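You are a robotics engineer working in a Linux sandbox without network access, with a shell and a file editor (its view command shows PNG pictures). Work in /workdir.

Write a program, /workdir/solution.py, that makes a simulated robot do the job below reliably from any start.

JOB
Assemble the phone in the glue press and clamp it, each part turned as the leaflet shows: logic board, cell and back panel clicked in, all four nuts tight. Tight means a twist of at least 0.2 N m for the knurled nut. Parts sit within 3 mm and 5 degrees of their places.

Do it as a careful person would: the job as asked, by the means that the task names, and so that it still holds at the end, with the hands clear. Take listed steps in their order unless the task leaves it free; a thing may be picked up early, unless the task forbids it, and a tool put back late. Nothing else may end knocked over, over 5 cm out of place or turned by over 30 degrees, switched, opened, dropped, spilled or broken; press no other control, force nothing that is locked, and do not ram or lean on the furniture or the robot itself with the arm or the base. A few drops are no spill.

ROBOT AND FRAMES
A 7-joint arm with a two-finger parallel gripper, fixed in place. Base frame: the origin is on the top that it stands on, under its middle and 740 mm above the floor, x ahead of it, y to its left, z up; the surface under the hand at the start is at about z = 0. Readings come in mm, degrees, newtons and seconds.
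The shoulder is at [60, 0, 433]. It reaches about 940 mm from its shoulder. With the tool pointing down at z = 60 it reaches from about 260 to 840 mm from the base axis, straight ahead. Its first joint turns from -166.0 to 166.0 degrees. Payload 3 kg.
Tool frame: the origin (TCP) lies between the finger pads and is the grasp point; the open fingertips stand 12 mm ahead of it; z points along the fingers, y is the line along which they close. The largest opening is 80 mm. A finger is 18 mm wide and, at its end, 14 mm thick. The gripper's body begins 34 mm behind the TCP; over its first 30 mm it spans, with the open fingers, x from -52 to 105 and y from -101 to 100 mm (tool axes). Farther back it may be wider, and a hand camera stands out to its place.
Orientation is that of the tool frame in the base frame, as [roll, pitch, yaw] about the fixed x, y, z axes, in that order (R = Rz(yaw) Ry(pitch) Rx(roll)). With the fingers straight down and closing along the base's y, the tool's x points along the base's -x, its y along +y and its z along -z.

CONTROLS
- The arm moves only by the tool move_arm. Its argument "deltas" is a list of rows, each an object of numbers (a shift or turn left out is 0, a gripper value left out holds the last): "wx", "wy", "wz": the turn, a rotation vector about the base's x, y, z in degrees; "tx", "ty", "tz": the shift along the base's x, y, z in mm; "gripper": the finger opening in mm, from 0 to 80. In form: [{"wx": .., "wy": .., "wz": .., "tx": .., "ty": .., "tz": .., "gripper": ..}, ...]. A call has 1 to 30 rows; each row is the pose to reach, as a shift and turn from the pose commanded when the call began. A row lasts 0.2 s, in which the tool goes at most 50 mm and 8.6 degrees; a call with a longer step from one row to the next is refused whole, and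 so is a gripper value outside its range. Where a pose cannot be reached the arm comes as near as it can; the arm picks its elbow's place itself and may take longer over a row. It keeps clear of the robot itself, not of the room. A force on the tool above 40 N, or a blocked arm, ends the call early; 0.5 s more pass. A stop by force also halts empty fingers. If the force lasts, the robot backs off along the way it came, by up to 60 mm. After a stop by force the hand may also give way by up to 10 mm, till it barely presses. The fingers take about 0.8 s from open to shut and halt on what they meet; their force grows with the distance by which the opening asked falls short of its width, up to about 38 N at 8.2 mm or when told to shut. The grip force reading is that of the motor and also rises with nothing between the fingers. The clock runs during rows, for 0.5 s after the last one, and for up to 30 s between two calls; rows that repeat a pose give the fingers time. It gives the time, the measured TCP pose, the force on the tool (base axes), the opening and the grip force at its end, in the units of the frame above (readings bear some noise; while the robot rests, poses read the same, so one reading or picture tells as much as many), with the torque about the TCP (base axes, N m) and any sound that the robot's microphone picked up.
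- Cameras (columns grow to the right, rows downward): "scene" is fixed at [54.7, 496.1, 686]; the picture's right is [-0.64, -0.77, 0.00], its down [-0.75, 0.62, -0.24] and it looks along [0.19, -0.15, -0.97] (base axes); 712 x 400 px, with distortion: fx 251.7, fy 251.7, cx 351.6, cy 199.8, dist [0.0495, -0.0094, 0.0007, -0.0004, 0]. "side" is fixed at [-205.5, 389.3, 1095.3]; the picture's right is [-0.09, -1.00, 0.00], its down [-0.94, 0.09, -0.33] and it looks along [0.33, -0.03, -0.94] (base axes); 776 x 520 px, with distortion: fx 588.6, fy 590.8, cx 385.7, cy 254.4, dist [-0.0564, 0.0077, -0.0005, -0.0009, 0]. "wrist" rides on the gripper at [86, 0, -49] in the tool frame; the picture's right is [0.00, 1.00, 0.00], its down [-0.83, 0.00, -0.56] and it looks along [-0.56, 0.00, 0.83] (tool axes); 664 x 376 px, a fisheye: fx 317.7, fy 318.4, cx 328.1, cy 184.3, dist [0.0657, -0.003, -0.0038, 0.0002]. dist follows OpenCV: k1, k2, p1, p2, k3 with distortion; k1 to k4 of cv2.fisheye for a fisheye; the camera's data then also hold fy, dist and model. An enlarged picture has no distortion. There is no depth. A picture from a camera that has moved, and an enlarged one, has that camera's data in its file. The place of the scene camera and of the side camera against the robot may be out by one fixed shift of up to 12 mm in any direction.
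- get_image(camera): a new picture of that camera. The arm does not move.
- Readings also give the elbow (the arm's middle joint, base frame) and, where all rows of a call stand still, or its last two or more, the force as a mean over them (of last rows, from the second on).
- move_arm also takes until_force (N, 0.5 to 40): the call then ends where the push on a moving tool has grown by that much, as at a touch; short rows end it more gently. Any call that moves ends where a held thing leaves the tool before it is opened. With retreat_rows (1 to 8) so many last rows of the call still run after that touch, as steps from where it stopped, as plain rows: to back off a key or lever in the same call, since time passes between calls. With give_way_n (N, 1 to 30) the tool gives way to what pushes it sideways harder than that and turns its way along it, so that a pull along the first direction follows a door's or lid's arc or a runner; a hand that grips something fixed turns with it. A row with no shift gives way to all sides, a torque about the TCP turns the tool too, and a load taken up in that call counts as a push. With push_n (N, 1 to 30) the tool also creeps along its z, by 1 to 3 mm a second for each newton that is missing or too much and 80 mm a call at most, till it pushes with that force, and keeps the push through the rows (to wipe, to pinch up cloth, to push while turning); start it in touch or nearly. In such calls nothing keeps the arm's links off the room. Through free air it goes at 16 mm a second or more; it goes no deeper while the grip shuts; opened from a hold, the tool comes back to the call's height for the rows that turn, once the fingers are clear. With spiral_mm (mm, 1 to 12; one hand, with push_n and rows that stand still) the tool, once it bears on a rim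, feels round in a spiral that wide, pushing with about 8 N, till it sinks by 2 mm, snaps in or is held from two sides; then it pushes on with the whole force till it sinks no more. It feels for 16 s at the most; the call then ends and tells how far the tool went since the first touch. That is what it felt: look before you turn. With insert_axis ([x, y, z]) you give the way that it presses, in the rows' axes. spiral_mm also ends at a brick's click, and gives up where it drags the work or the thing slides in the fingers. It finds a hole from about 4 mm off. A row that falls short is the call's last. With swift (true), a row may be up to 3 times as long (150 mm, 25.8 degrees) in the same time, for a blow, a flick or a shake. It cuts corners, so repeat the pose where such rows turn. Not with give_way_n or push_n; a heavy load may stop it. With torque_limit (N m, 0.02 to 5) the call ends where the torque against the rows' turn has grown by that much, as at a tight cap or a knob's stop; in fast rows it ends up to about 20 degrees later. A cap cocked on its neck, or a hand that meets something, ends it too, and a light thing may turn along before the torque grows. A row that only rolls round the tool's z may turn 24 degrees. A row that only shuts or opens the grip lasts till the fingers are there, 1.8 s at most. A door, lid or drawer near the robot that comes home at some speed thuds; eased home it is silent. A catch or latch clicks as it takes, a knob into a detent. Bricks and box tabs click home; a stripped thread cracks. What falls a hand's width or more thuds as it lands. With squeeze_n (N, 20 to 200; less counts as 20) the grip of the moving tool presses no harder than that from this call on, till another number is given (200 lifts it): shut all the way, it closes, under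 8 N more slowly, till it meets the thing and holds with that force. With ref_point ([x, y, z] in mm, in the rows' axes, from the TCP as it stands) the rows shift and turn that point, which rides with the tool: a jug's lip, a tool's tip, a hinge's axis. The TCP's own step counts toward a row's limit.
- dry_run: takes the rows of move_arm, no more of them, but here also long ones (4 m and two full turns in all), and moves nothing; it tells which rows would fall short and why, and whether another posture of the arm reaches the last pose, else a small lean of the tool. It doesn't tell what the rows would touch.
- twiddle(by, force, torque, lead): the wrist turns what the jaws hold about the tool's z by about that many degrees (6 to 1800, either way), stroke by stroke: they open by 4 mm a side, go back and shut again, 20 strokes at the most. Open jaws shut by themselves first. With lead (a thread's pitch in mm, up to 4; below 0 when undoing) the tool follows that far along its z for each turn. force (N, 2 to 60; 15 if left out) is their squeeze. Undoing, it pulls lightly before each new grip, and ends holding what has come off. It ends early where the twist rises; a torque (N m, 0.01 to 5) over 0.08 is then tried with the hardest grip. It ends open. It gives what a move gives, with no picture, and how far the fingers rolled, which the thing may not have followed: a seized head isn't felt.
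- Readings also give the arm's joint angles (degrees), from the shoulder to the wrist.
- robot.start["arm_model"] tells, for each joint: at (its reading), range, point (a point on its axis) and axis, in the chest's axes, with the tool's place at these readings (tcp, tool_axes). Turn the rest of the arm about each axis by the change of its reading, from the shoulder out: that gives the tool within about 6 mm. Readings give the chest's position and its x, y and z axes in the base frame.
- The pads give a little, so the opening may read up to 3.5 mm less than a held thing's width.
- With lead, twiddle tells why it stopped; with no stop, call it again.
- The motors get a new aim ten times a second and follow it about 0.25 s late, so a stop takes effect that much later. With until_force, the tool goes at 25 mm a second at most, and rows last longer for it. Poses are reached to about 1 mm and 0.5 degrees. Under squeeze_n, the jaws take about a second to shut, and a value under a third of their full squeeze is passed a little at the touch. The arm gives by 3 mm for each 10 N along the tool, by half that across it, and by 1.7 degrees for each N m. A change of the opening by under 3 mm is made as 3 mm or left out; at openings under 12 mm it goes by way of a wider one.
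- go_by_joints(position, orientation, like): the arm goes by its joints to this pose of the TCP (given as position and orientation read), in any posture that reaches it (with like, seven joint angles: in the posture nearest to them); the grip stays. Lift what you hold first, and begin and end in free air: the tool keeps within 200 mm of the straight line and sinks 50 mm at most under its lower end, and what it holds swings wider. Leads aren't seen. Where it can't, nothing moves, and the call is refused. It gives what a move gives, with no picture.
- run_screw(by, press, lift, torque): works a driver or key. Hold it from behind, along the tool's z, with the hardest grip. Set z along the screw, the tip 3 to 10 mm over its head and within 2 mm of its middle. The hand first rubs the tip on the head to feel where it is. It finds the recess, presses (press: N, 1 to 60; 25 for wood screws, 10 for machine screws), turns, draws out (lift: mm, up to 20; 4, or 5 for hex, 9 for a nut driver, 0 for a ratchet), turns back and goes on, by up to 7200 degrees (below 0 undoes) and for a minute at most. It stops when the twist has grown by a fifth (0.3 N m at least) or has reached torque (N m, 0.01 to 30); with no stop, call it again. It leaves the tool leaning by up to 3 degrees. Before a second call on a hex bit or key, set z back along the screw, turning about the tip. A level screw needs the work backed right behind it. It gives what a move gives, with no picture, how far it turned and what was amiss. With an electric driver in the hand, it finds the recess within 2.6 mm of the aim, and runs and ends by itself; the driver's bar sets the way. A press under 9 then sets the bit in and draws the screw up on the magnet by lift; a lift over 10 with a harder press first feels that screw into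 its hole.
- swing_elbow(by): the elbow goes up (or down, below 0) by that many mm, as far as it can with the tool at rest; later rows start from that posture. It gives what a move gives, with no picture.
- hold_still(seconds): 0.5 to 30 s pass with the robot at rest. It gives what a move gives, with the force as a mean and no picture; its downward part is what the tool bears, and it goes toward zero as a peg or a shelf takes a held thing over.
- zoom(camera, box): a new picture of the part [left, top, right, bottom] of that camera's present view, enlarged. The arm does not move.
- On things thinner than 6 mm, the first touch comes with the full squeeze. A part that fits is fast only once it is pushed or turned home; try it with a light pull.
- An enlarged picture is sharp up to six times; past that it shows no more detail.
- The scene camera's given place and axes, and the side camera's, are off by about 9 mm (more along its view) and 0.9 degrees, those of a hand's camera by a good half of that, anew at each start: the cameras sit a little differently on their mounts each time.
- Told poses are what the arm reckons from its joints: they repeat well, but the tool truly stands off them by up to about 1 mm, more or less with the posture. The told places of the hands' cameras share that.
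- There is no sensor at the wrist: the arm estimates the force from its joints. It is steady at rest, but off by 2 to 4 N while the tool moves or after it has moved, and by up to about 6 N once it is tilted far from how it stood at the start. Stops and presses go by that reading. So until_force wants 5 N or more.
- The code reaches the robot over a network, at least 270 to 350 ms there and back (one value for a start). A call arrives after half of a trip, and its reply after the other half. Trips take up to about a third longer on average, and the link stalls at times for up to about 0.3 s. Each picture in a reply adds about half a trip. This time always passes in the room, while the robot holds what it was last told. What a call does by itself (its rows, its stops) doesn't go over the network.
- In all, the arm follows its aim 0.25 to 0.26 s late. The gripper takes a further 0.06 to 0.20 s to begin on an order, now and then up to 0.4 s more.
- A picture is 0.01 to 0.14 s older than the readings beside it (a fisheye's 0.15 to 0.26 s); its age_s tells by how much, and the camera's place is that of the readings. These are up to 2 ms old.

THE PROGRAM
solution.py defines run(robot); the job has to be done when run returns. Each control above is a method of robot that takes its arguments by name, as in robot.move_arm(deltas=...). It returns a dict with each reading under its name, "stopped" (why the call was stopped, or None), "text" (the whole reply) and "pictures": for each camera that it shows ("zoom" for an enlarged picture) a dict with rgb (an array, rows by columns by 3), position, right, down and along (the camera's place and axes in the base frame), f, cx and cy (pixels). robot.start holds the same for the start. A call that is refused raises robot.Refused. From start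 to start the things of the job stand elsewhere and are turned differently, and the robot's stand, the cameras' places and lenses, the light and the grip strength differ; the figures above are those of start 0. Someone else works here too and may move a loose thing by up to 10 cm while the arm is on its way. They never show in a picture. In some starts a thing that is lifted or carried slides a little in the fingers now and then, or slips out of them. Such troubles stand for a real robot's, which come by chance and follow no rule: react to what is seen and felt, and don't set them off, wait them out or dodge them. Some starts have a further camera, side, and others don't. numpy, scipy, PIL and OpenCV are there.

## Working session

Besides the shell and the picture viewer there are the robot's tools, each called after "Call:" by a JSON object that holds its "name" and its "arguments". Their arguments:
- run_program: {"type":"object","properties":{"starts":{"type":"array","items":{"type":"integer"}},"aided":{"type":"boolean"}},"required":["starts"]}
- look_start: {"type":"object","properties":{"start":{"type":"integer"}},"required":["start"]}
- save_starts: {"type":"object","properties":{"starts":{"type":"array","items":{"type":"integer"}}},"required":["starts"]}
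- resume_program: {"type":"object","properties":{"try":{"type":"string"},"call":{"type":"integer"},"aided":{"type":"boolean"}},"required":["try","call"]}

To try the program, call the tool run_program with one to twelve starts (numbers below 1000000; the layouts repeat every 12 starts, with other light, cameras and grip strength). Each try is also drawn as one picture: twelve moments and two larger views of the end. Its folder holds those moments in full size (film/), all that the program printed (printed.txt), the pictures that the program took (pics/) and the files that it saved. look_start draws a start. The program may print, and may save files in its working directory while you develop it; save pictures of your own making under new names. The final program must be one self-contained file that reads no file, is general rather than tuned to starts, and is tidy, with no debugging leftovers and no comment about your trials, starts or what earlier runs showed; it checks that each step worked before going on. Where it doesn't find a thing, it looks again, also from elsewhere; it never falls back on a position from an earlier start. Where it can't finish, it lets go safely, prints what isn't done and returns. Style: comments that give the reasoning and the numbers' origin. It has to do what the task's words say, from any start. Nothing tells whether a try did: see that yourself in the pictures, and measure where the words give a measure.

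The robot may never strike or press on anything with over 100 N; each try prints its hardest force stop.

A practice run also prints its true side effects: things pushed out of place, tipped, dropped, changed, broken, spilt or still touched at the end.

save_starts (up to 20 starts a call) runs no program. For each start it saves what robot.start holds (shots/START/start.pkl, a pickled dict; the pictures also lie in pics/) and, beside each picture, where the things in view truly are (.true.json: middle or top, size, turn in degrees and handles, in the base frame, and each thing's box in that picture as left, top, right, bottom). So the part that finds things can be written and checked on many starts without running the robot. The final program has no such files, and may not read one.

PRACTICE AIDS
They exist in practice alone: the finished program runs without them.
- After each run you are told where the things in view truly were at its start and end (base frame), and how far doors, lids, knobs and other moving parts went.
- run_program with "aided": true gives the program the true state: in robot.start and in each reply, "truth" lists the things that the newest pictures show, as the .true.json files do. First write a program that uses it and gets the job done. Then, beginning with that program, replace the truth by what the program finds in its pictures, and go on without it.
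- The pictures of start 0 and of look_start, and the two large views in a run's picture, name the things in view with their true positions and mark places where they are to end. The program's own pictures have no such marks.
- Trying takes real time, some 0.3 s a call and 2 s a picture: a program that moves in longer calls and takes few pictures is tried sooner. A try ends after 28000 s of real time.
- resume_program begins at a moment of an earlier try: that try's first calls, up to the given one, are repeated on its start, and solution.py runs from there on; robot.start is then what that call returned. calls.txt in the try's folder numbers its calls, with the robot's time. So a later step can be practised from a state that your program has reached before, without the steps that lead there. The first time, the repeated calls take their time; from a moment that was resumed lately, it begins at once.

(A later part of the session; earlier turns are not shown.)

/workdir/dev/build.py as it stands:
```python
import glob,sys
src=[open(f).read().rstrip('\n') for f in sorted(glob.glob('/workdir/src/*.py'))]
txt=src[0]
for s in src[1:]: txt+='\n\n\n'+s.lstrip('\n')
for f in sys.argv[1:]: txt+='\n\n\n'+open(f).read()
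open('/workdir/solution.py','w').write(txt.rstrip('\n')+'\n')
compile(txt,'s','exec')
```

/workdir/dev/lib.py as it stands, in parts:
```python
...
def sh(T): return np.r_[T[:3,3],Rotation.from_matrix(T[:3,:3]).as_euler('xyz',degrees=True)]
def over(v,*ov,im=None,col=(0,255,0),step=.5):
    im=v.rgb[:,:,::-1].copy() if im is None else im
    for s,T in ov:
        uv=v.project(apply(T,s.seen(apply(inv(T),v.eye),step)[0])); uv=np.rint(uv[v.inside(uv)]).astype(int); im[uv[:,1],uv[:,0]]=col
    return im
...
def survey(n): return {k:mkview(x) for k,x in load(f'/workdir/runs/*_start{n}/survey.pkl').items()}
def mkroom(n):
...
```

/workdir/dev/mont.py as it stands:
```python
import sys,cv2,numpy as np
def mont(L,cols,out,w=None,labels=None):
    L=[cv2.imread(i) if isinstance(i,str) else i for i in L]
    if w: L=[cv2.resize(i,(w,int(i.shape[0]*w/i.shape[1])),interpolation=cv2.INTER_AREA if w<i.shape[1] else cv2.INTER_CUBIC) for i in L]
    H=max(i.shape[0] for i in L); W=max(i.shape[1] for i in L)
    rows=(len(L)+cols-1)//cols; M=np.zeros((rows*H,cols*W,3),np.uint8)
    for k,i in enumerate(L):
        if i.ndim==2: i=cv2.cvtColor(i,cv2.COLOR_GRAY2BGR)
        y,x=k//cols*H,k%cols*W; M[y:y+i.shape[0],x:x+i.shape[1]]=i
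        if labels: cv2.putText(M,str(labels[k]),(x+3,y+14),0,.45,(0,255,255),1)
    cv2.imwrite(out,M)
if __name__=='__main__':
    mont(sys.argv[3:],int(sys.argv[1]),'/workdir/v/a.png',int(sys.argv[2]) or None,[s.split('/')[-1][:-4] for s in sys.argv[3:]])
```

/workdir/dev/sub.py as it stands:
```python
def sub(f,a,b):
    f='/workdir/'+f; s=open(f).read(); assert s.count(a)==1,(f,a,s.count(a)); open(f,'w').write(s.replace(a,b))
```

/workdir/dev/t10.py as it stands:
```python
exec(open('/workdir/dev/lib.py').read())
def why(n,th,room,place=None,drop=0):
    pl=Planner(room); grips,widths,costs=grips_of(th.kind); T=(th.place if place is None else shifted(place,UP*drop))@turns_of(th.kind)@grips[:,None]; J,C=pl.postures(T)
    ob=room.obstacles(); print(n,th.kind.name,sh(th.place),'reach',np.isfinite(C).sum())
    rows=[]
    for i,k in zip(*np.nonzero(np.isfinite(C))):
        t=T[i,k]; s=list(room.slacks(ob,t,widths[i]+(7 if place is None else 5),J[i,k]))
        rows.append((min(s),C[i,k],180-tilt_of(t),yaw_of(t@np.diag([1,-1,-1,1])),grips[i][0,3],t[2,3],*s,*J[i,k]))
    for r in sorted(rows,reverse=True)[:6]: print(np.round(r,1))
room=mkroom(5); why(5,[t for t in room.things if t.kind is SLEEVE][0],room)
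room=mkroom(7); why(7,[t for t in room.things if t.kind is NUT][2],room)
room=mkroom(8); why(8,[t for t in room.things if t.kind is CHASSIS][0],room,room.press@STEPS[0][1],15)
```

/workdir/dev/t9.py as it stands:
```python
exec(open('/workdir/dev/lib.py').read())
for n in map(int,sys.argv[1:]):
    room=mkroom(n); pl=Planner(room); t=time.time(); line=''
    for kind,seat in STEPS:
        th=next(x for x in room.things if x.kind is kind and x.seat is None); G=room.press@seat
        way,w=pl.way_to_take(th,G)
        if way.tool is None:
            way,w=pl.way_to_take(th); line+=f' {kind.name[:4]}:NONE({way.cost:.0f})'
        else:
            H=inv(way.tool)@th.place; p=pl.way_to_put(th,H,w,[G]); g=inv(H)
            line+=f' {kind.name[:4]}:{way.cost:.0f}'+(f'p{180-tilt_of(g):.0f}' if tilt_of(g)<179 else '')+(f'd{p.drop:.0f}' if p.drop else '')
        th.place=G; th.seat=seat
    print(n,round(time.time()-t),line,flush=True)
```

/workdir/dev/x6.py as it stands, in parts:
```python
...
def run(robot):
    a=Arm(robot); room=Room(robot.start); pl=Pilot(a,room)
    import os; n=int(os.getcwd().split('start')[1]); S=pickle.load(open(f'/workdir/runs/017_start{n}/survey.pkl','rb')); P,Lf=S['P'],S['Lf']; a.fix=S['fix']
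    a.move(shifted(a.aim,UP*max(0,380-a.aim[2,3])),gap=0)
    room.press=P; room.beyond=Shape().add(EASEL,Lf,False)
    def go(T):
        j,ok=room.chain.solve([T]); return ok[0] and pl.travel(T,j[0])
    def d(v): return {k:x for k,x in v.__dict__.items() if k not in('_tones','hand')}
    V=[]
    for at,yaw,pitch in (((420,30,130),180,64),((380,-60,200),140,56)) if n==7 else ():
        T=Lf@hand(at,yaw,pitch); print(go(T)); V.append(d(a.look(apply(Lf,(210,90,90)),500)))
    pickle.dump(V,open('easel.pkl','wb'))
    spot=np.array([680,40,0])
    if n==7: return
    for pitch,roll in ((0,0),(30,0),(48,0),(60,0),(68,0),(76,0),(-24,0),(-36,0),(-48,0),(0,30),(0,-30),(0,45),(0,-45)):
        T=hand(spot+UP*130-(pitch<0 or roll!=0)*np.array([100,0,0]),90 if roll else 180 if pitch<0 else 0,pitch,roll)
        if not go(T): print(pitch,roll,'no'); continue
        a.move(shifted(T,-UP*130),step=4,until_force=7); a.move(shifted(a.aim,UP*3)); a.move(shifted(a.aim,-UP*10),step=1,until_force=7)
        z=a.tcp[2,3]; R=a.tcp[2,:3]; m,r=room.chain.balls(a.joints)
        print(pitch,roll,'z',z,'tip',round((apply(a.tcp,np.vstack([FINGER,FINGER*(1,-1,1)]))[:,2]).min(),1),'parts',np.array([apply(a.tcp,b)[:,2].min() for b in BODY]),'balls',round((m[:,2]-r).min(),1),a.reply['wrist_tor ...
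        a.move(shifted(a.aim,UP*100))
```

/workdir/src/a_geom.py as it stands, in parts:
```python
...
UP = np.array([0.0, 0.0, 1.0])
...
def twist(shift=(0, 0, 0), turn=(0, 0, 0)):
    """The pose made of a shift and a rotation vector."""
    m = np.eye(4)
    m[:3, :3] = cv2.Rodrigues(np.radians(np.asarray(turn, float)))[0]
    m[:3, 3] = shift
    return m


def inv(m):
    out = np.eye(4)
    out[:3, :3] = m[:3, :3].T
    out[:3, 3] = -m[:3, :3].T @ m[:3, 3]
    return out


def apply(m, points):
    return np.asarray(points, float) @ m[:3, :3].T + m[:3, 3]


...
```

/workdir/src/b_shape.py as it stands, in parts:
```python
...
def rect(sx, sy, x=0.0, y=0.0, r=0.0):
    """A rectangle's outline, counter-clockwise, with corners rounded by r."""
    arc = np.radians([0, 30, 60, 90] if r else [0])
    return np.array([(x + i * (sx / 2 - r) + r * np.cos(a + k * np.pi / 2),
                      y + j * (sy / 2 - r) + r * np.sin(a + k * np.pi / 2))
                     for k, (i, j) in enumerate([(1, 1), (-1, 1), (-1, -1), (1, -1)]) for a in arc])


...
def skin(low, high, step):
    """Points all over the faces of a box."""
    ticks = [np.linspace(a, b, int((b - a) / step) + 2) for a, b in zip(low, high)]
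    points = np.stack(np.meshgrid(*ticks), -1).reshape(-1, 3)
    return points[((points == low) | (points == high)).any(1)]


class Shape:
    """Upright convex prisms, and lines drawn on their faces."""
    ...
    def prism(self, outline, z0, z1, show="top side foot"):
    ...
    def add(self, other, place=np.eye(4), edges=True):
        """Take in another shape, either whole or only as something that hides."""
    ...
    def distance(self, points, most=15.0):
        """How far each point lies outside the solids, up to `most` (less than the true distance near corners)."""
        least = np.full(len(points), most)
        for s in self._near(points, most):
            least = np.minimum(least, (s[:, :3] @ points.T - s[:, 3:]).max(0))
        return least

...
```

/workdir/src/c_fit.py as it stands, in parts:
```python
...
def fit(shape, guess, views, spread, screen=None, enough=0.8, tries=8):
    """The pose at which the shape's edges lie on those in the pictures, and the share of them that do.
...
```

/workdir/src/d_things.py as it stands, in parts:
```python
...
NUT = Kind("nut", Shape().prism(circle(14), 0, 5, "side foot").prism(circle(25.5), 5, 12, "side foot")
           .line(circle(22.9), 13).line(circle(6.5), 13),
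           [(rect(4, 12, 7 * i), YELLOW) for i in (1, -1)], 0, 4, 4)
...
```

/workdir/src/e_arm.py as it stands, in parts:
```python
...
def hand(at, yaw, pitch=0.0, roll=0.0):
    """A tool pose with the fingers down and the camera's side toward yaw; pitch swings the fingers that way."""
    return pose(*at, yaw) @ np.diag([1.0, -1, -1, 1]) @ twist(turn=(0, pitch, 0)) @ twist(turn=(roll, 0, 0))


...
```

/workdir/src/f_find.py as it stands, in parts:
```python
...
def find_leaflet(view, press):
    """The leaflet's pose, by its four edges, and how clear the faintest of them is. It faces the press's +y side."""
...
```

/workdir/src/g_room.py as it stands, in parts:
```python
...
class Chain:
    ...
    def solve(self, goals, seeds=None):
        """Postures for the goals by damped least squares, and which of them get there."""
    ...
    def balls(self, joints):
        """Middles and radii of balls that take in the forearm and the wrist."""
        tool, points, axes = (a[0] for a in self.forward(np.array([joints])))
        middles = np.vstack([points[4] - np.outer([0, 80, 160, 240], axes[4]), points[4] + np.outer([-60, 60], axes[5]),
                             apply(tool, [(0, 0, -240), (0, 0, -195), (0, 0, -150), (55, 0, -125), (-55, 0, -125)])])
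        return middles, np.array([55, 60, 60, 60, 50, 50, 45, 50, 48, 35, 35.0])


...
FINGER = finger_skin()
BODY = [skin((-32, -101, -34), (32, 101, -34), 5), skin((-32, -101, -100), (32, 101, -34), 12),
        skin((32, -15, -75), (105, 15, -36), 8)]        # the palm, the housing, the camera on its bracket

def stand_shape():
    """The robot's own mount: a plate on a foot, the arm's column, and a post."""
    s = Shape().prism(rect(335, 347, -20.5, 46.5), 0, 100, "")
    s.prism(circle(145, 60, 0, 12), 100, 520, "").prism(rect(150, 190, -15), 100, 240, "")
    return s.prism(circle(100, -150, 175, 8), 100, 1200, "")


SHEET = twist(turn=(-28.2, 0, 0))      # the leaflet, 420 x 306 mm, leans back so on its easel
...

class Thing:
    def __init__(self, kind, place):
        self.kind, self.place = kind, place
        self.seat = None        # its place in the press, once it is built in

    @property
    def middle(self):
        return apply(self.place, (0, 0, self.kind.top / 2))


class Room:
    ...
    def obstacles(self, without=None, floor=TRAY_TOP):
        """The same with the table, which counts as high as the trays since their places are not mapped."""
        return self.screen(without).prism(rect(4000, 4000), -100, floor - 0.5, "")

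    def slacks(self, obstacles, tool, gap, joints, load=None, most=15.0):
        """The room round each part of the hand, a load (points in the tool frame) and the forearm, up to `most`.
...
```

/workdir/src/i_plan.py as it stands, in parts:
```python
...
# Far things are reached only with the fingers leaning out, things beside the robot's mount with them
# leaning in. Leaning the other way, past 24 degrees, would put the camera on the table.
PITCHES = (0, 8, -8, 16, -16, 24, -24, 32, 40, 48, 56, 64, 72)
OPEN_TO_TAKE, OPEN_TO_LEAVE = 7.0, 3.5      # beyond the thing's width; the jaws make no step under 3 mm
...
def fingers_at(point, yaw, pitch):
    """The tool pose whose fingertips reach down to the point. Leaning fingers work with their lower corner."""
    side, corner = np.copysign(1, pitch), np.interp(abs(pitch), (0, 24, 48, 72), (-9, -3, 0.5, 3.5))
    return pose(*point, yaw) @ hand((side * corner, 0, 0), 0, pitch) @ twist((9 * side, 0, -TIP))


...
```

View /workdir/v/a.png

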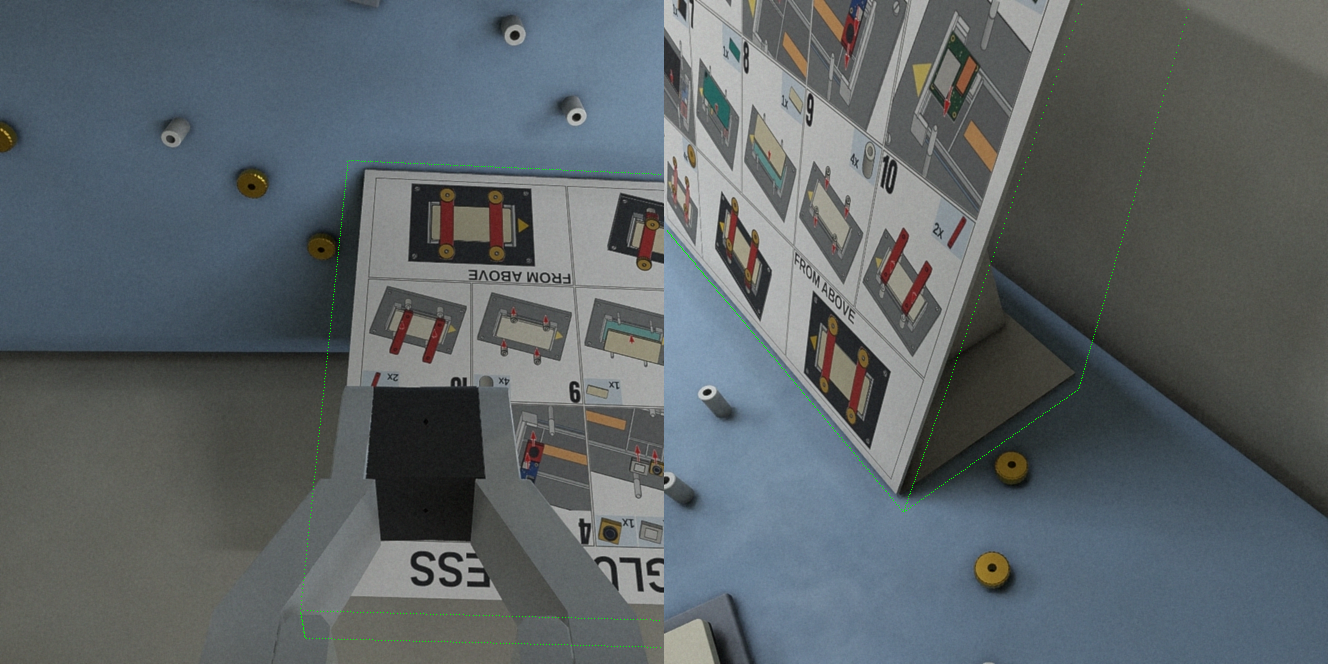

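```bash
cd /workdir && python3 - <<'E'
exec(open('dev/sub.py').read())
f='dev/x6.py'
sub(f,"((0,0),(30,0),(48,0),(60,0),(68,0),(76,0),(-24,0),(-36,0),(-48,0),(0,30),(0,-30),(0,45),(0,-45))","((48,0),(56,0),(64,0),(72,0),(80,0),(-32,0),(-42,0),(-56,0))")
sub(f,"T=hand(spot+UP*130-(pitch<0 or roll!=0)*np.array([100,0,0]),90 if roll else 180 if pitch<0 else 0,pitch,roll)","T=hand((400,40,110),0 if pitch<0 else 180,pitch,roll)")
sub(f,"step=4,until_force=7)","step=3,until_force=10)")
E
python3 dev/build.py dev/x6.py; cat >> dev/t10.py <<'E'
E
python3 - <<'E'
exec(open('/workdir/dev/lib.py').read())
room=mkroom(7); th=[t for t in room.things if t.kind is NUT][2]; ob=room.obstacles()
for p in(-8,-16,-24):
  for yaw in(-75,-90,-105):
    T=fingers_at((532,-454.6,9),yaw,p); j,ok=room.chain.solve([T]); print(p,yaw,ok,j[0].round(),np.round(list(room.slacks(ob,T,32.5,j[0])),1))
room=mkroom(5); ob=room.obstacles()
for p in(48,52,56,60):
  for yaw in(170,180,190):
    T=fingers_at((165,48,13),yaw,p); j,ok=room.chain.solve([T]); print(p,yaw,ok,j[0].round(),np.round(list(room.slacks(ob,T,22,j[0])),1))
E
```

```text
-8 -75 [ True] [ -45.   61.    0.   87.    6.   40. -154.] [  1.5   1.5 -27.3 -26.   15.  -34.9]
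-8 -90 [ True] [ -45.   60.    0.   88.    9.   38. -142.] [  1.5   1.5  -6.9  -6.6  15.  -43.4]
-8 -105 [ True] [ -45.   60.    0.   89.   11.   36. -129.] [  1.5   1.5 -12.  -10.9  15.  -50.3]
-16 -75 [ True] [ -46.   64.    0.   79.    9.   52. -157.] [  1.5   1.5 -22.4 -23.   15.  -31.9]
-16 -90 [ True] [ -47.   63.    1.   81.   14.   49. -147.] [  1.5   1.5  -1.9  -1.9  15.  -32.7]
-16 -105 [ True] [ -47.   61.    1.   84.   19.   44. -136.] [  1.5   1.5  -7.5  -6.   15.  -32.3]
-24 -75 [ True] [ -47.   69.    1.   68.   12.   65. -159.] [  1.5   1.5 -17.9 -17.3   4.8 -30. ]
-24 -90 [ True] [ -48.   67.    1.   73.   17.   60. -149.] [  1.5   1.5  -1.8  -1.8   4.8 -17.4]
-24 -105 [ True] [ -49.   64.    1.   79.   24.   53. -140.] [  1.5   1.5  -2.4  -2.4   4.8 -13.9]
48 170 [ True] [ 12.  41.   1. 159.  35.  30. -14.] [ 3.2  1.2  5.1  5.1 -0.8  4.5]
48 180 [ True] [ 16.  41.   1. 160.  25.  29. -11.] [ 2.9  3.7  4.2  4.2 -2.9  4.8]
48 190 [ True] [ 20.  40.   1. 160.  15.  28.  -6.] [ 1.3  3.6  3.1  4.2 -1.5  4.7]
52 170 [ True] [ 10.  42.   1. 157.  29.  34. -11.] [ 3.2  1.6  4.9  5.2  3.2 -4.6]
52 180 [ True] [ 14.  42.   1. 157.  21.  34.  -8.] [ 2.8  3.6  0.7  0.7  4.6 -4.7]
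52 190 [ True] [ 18.  42.   1. 157.  12.  34.  -5.] [ 1.8  3.6  0.7  0.7  3.2 -4.8]
56 170 [ True] [  8.  43.   1. 155.  25.  39.  -8.] [  3.2   2.1   4.8   3.3   8.6 -14.3]
56 180 [ True] [ 13.  43.   1. 154.  17.  39.  -6.] [  2.9   3.6  -2.8  -2.8   8.6 -14.4]
56 190 [ True] [ 18.  43.   0. 154.  10.  39.  -3.] [  2.3   3.6  -1.2  -1.6   8.6 -14.4]
60 170 [ True] [  7.  45.   1. 152.  22.  43.  -7.] [  3.2   2.7   1.6  -0.9  11.1 -24.2]
60 180 [ True] [ 12.  45.   1. 152.  15.  44.  -4.] [  2.9   3.6  -6.4  -6.4  13.7 -24.2]
60 190 [ True] [ 17.  45.   0. 151.   9.  44.  -3.] [  2.8   3.6  -2.2  -1.8  11.1 -18.9]
```

Call:
{"name": "run_program", "arguments": {"starts": [10], "aided": true}}

```text
start 10: the program ran to its end; ended at 116 s after 44 calls; force stops 0; side effects: none; picture: runs/019_start10/film.png
truly, at the start (base frame, mm): phone chassis middle [646.0, -262.0, 20.0], turned 177.0 degrees; rear camera middle [692.0, -114.0, 18.0], turned 177.0 degrees; buzzer motor middle [633.0, -112.0, 18.0], turned 177.0 degrees; ringer speaker middle [690.0, -169.0, 18.0], turned 177.0 degrees; port board middle [630.0, -171.0, 18.0], turned 177.0 degrees; pressure plate middle [200.0, -338.0, 21.0], turned 178.0 degrees; clamp bar middle [244.0, -216.0, 21.0], turned 178.0 degrees; clamp bar middle [174.0, -214.0, 21.0], turned 178.0 degrees; stop sleeve middle [342.0, -329.0, 12.0], turned 112.0 degrees; stop sleeve middle [337.0, -286.0, 12.0], turned 37.0 degrees; stop sleeve middle [379.0, -377.0, 12.0], turned 62.0 degrees; stop sleeve middle [133.0, -195.0, 20.0], turned 44.0 degrees; logic board middle [762.0, -123.0, 18.0], turned 177.0 degrees; pouch cell middle [837.0, -136.0, 18.0], turned 177.0 degrees; back panel middle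 [805.0, -270.0, 17.0], turned 177.0 degrees; knurled nut middle [295.0, -81.0, 7.0], turned -39.0 degrees
truly, at the end (base frame, mm): phone chassis middle [646.0, -262.0, 20.0], turned 177.0 degrees; rear camera middle [692.0, -114.0, 18.0], turned 177.0 degrees; buzzer motor middle [633.0, -112.0, 18.0], turned 177.0 degrees; ringer speaker middle [690.0, -169.0, 18.0], turned 177.0 degrees; port board middle [630.0, -171.0, 18.0], turned 177.0 degrees; pressure plate middle [200.0, -338.0, 21.0], turned 178.0 degrees; clamp bar middle [244.0, -216.0, 21.0], turned 178.0 degrees; clamp bar middle [174.0, -214.0, 21.0], turned 178.0 degrees; stop sleeve middle [342.0, -329.0, 12.0], turned 112.0 degrees; stop sleeve middle [337.0, -286.0, 12.0], turned 37.0 degrees; stop sleeve middle [379.0, -377.0, 12.0], turned 62.0 degrees; stop sleeve middle [133.0, -195.0, 20.0], turned 44.0 degrees; logic board middle [762.0, -123.0, 18.0], turned 177.0 degrees; pouch cell middle [837.0, -136.0, 18.0], turned 177.0 degrees; back panel middle [805.0, -270.0, 17.0], turned 177.0 degrees; knurled nut middle [295.0, -81.0, 7.0], turned -39.0 degrees
48 0 z 14.6 tip -0.1 parts [13.4 13.4 62.4] balls 21.9 [-0.21, -0.06, 0.21] [-2.2, 1.5, -0.3]
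56 0 z 17.5 tip 3.3 parts [ 9.9  9.9 64.2] balls 7.8 [-0.18, -0.19, 0.26] [-1.0, 0.9, 0.7]
64 0 z 26.7 tip 13.3 parts [12.8 12.8 71.3] balls -2.3 [-0.18, -0.2, 0.18] [-0.8, 0.8, 1.3]
72 0 z 35.1 tip 22.8 parts [15.3 15.3 76.7] balls -13.0 [-0.06, 0.01, 0.25] [-1.7, 1.1, -0.3]
80 0 z 42.9 tip 31.9 parts [17.3 17.3 80.8] balls -24.3 [-0.08, 0.02, 0.15] [-2.1, 0.7, 0.8]
-32 0 z 14.9 tip -0.1 parts [ 26.7  26.7 -10. ] balls 57.1 [-0.15, 0.04, 0.19] [-1.5, 1.0, -0.3]
-42 0 z 26.6 tip 11.6 parts [ 30.6  30.6 -16.4] balls 48.3 [-0.09, -0.02, 0.02] [-1.3, -0.2, -0.3]
-56 0 z 50.9 tip 36.7 parts [ 43.7  43.7 -15.4] balls 41.4 [-0.16, -0.14, 0.01] [-2.0, 0.5, 2.5]
```

```bash
cd /workdir
python3 - <<'E'
exec(open('dev/sub.py').read())
f='src/g_room.py'
s=open(f).read(); a=s.index('BODY = ['); b=s.index('def stand_shape')
s=s[:a]+'''# The palm, the housing behind it, a lump on its back, and the camera on its bracket, as touches on the table show them.
BODY = [skin((-32, -101, -34), (32, 101, -34), 5), skin((-32, -101, -100), (32, 101, -34), 12),
        skin((-52, -40, -100), (-32, 40, -45), 6),
        np.vstack([skin((32, -18, -80), (96, 18, -47), 6), skin((96, -18, -85), (107, 18, -56), 6)])]


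'''+s[b:]
a=s.index('EASEL = '); b=s.index('class Thing')
s=s[:a]+'''EASEL = (Shape().add(Shape().prism(rect(440, 22, 0, 4), 0, 314), SHEET, False)       # the board, with 8 mm to spare
         .add(Shape().prism(np.array([(0, 0), (180, 0), (180, 270), (145, 270)]), -170, 170, ""),
              twist(turn=np.full(3, 120 / 3 ** 0.5)), False))                       # its strut


'''+s[b:]
open(f,'w').write(s)
sub(f,"(55, 0, -125), (-55, 0, -125)])])","(55, 0, -125)])])")
sub(f,"48, 35, 35.0]","48, 35.0]")
sub('src/i_plan.py',"24, -24, 32, 40, 48, 56, 64, 72)","24, -24, 32, -32, 40, 48, 56)")
sub('src/i_plan.py',"past 24 degrees, would put the camera on the table.","past 32 degrees, would put the camera on the table; past 56, the back.")
E
export OMP_NUM_THREADS=1 OPENBLAS_NUM_THREADS=1; (python3 dev/t9.py 0 1 2 3 4 5 > /tmp/o1 2>&1 &  python3 dev/t9.py 6 7 8 9 10 11 > /tmp/o2 2>&1; wait); cat /tmp/o1 /tmp/o2;  python3 - <<'E'
exec(open('/workdir/dev/lib.py').read())
S=survey(8); print(sh(inv(S['P'])@S['Lf']))
E
```

```text
0 19  chas:0 came:5d11 buzz:3d5 spea:5d12 port:5d12 logi:5d12 cell:3p8d4 back:4p16 pres:0 slee:0 slee:0 slee:1 slee:0 bar:2 bar:0 nut:1 nut:1 nut:1 nut:9p40
1 22  chas:0 came:5d11 buzz:3d5 spea:5d12 port:5d12 logi:5d12 cell:3p8d4 back:2p8 pres:0 slee:0 slee:0 slee:0 slee:0 bar:3 bar:1 nut:9p24 nut:1 nut:1 nut:1
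2 20  chas:0 came:5d11 buzz:3d5 spea:5d12 port:5d12 logi:5d12 cell:1d4 back:2p8 pres:0 slee:0 slee:6p24 slee:0 slee:0 bar:0 bar:0 nut:1 nut:0 nut:1 nut:1
3 23  chas:0 came:5d11 buzz:3d5 spea:5d12 port:5d12 logi:5d12 cell:3p8d4 back:0 pres:0 slee:5p24 slee:0 slee:9p24 slee:0 bar:3 bar:1 nut:2p8 nut:1 nut:7p32 nut:1
4 23  chas:0 came:5d11 buzz:3d5 spea:5d12 port:5d12 logi:5d12 cell:1d4 back:2p8 pres:0 slee:0 slee:2p8 slee:0 slee:0 bar:2 bar:1 nut:1 nut:3p24 nut:5p24 nut:5p24
5 23  chas:0 came:5d11 buzz:3d5 spea:5d12 port:5d12 logi:5d12 cell:1d4 back:6p16d3 pres:0 slee:11p48 slee:3p8 slee:1 slee:0 bar:2 bar:1 nut:2p8 nut:4p24 nut:2p8 nut:1
6 23  chas:0 came:5d11 buzz:3d5 spea:5d12 port:5d12 logi:5d12 cell:1d4 back:2p8 pres:0 slee:0 slee:0 slee:0 slee:0 bar:3p8 bar:1 nut:6p32 nut:1 nut:6p24 nut:0
7 15  chas:1 came:9p24d11 buzz:8p24d5 spea:7p8d12 port:8p8d12 logi:8p16d12 cell:2d4 back:1 pres:1 slee:0 slee:1 slee:4p24 slee:0 bar:2 bar:0 nut:2p8 nut:2p8 nut:NONE(inf) nut:1
8 22  chas:NONE(0) came:9p24d11 buzz:7p24d5 spea:8p16d12 port:7p8d12 logi:10p24d12 cell:6p16d3 back:12p16d10 pres:6p16d3 slee:4p16d1 slee:4p24 slee:10p32 slee:1 bar:5p24 bar:3 nut:3p16 nut:3p16 nut:7p16 nut:2p8
9 23  chas:0 came:5d11 buzz:3d5 spea:5d12 port:5d12 logi:5d12 cell:3p8d4 back:7p8d10 pres:0 slee:4p16d1 slee:0 slee:0 slee:0 bar:0 bar:0 nut:1 nut:1 nut:0 nut:0
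10 20  chas:0 came:5d11 buzz:3d5 spea:5d12 port:5d12 logi:5d12 cell:2d4 back:1 pres:0 slee:4p16 slee:0 slee:0 slee:0 bar:2 bar:0 nut:1 nut:2p8 nut:1 nut:0
11 20  chas:0 came:5d11 buzz:3d5 spea:5d12 port:5d12 logi:5d12 cell:1d4 back:0 pres:0 slee:0 slee:1 slee:0 slee:0 bar:3 bar:1 nut:2p8 nut:1 nut:1 nut:6p32
[ 42.96 223.08   0.    -0.02  -0.06   2.07]
```

```bash
cd /workdir && python3 - <<'E'
exec(open('/workdir/dev/lib.py').read())
room=mkroom(7); th=[t for t in room.things if t.kind is NUT][2]; ob=room.obstacles(); Lf=survey(7)['Lf']
for p,yaws in((-24,(-90,-105,-120,-135)),(-32,(-75,-90,-105,-120,-135)),(40,(75,60,45)),(48,(90,75,60,45))):
  for yaw in yaws:
    T=fingers_at((532,-454.6,9),yaw,p); j,ok=room.chain.solve([T]); m,r=room.chain.balls(j[0]); d=ob.distance(m,100)-r; print(p,yaw,ok,j[0].round(),np.round(list(room.slacks(ob,T,32.5,j[0])),1),d.argmin(),apply(inv(Lf),m[d.argmin()]).round())
E
```

```text
-24 -90 [ True] [ -48.   67.    1.   73.   17.   60. -149.] [  1.5   1.5  -1.8  -1.8  -2.1  15.  -15.8] 5 [235.  85. 256.]
-24 -105 [ True] [ -49.   64.    1.   79.   24.   53. -140.] [ 1.5  1.5 -2.4 -2.4 -9.6 15.  -4.4] 5 [233.  72. 256.]
-24 -120 [ True] [ -49.   62.    1.   84.   30.   46. -132.] [  1.5   1.5 -11.2 -10.5 -11.4  15.    4.1] 5 [227.  62. 255.]
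-24 -135 [ True] [ -49.   60.    2.   89.   38.   39. -124.] [  1.2   1.5 -12.  -12.3 -12.2  13.    9.2] 5 [217.  55. 253.]
-32 -75 [ True] [ -48.   77.    1.   53.   13.   80. -159.] [  1.5   1.5 -10.1 -19.1   7.9   3.9 -13.2] 5 [262. 108. 254.]
-32 -90 [ True] [ -50.   73.    1.   62.   20.   72. -150.] [ 1.5  1.5 -1.8 -1.8  7.2  3.9 -7.1] 5 [268.  88. 256.]
-32 -105 [ True] [ -51.   68.    1.   71.   28.   63. -143.] [ 1.5  1.5 -0.5 -0.5 -1.2  3.9 -2.2] 5 [267.  69. 256.]
-32 -120 [ True] [ -52.   65.    2.   79.   36.   54. -137.] [ 1.5  1.5 -4.8 -5.6 -9.3  3.9 11. ] 5 [259.  54. 255.]
-32 -135 [ True] [ -51.   61.    2.   86.   45.   45. -131.] [  1.5   1.5 -11.9  -9.8 -10.6   2.9  15. ] 5 [247.  44. 254.]
40 75 [ True] [-53.  74.   1.  62.  31.  74.  36.] [  1.5   1.5   1.4   1.4  10.5 -12.2  15. ] 5 [299.  64. 251.]
40 60 [ True] [-54.  68.   2.  74.  40.  63.  41.] [  1.5   1.5  -0.5   1.   10.5 -10.9  15. ] 5 [290.  44. 251.]
40 45 [ True] [-54.  64.   2.  83.  50.  52.  44.] [  1.5   1.5  -9.1 -10.3  10.5  -9.4  15. ] 9 [277.  52. 155.]
48 90 [False] [-54.  91.   4.  29.  23.  99.  33.] [ 1.5  1.5 -1.8 -1.8  6.2 -1.5 15. ] 9 [294.  70. 151.]
48 75 [ True] [-55.  82.   2.  48.  34.  86.  37.] [ 1.5  1.5  3.4  3.4  0.7 -3.5 15. ] 1 [295. -35. 266.]
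48 60 [ True] [-56.  72.   2.  67.  43.  72.  39.] [ 1.5  1.5  6.   7.6  0.7 -6.1 15. ] 1 [280. -55. 273.]
48 45 [ True] [-56.  66.   2.  80.  55.  60.  40.] [ 1.5  1.5 -4.1 -4.8  0.7 -5.9 15. ] 9 [291.  39. 148.]
```

```bash
cd /workdir && python3 - <<'E'
exec(open('/workdir/dev/lib.py').read())
LEAFLET = Shape().add(Shape().prism(rect(420, 2, 0, 1), 0, 306), SHEET)
ims=[]
for n in (1,3,4,5,6,7,8,10,11):
    S=survey(n); v=S['leaf']; v.camera=v.told@S['fix']; t=time.time(); s0,L=find_leaflet(v,S['P']); t=time.time()-t
    L2,s=fit(LEAFLET,L,[v]+S['scan'],(4,4,2,1,.2,1),stand_shape()); print(n,round(s0,2),sh(inv(S['P'])@S['Lf'])[[0,1,5]],sh(inv(S['P'])@L)[[0,1,5]],sh(inv(L)@L2),round(s,2),round(t,1))
    if n in(7,8): ims.append(over(v,(LEAFLET,L2),step=4))
cv2.imwrite('v/a.png',np.hstack(ims))
E
```

```text
1 0.59 [-88.34 211.87   2.07] [-88. 216.   2.] [-1.31 -1.64  2.39 -0.87 -0.28 -0.77] 0.83 6.0
3 0.73 [ 65.3  240.44   1.18] [ 64.  240.    0.5] [ 2.4   0.32  2.72 -0.43 -0.27  0.24] 0.78 5.8
4 0.74 [-46.53 239.82   1.84] [-44. 240.   2.] [ 1.17 -1.18  2.83 -0.41 -0.27  0.19] 0.83 5.0
5 0.76 [-44.66 217.88  -0.11] [-48. 228.   2.] [ 0.28  0.25  3.19 -0.05  0.36  0.15] 0.79 5.9
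6 0.73 [-13.74 233.74   2.31] [-20.  232.    0.5] [ 3.37 -1.38  3.05 -0.72  0.08  0.32] 0.8 5.5
7 0.78 [  3.04 232.72  -2.79] [  0.  232.   -2.5] [ 0.61 -1.24  1.43 -0.72 -0.05 -0.43] 0.82 5.7
8 0.74 [ 42.96 223.08   2.07] [ 40.  224.    0.5] [ 7.71  2.63 -0.13  0.47 -0.88  1.26] 0.63 5.3
10 0.72 [  9.32 211.85   0.47] [ 16.  220.    0.5] [ 0.38 -2.94  2.58 -0.62 -0.05  0.27] 0.84 5.6
11 0.62 [ 97.47 210.13  -1.11] [104. 204.  -1.] [-0.94 -1.64  1.01 -1.13 -0.11  0.54] 0.75 5.5
```

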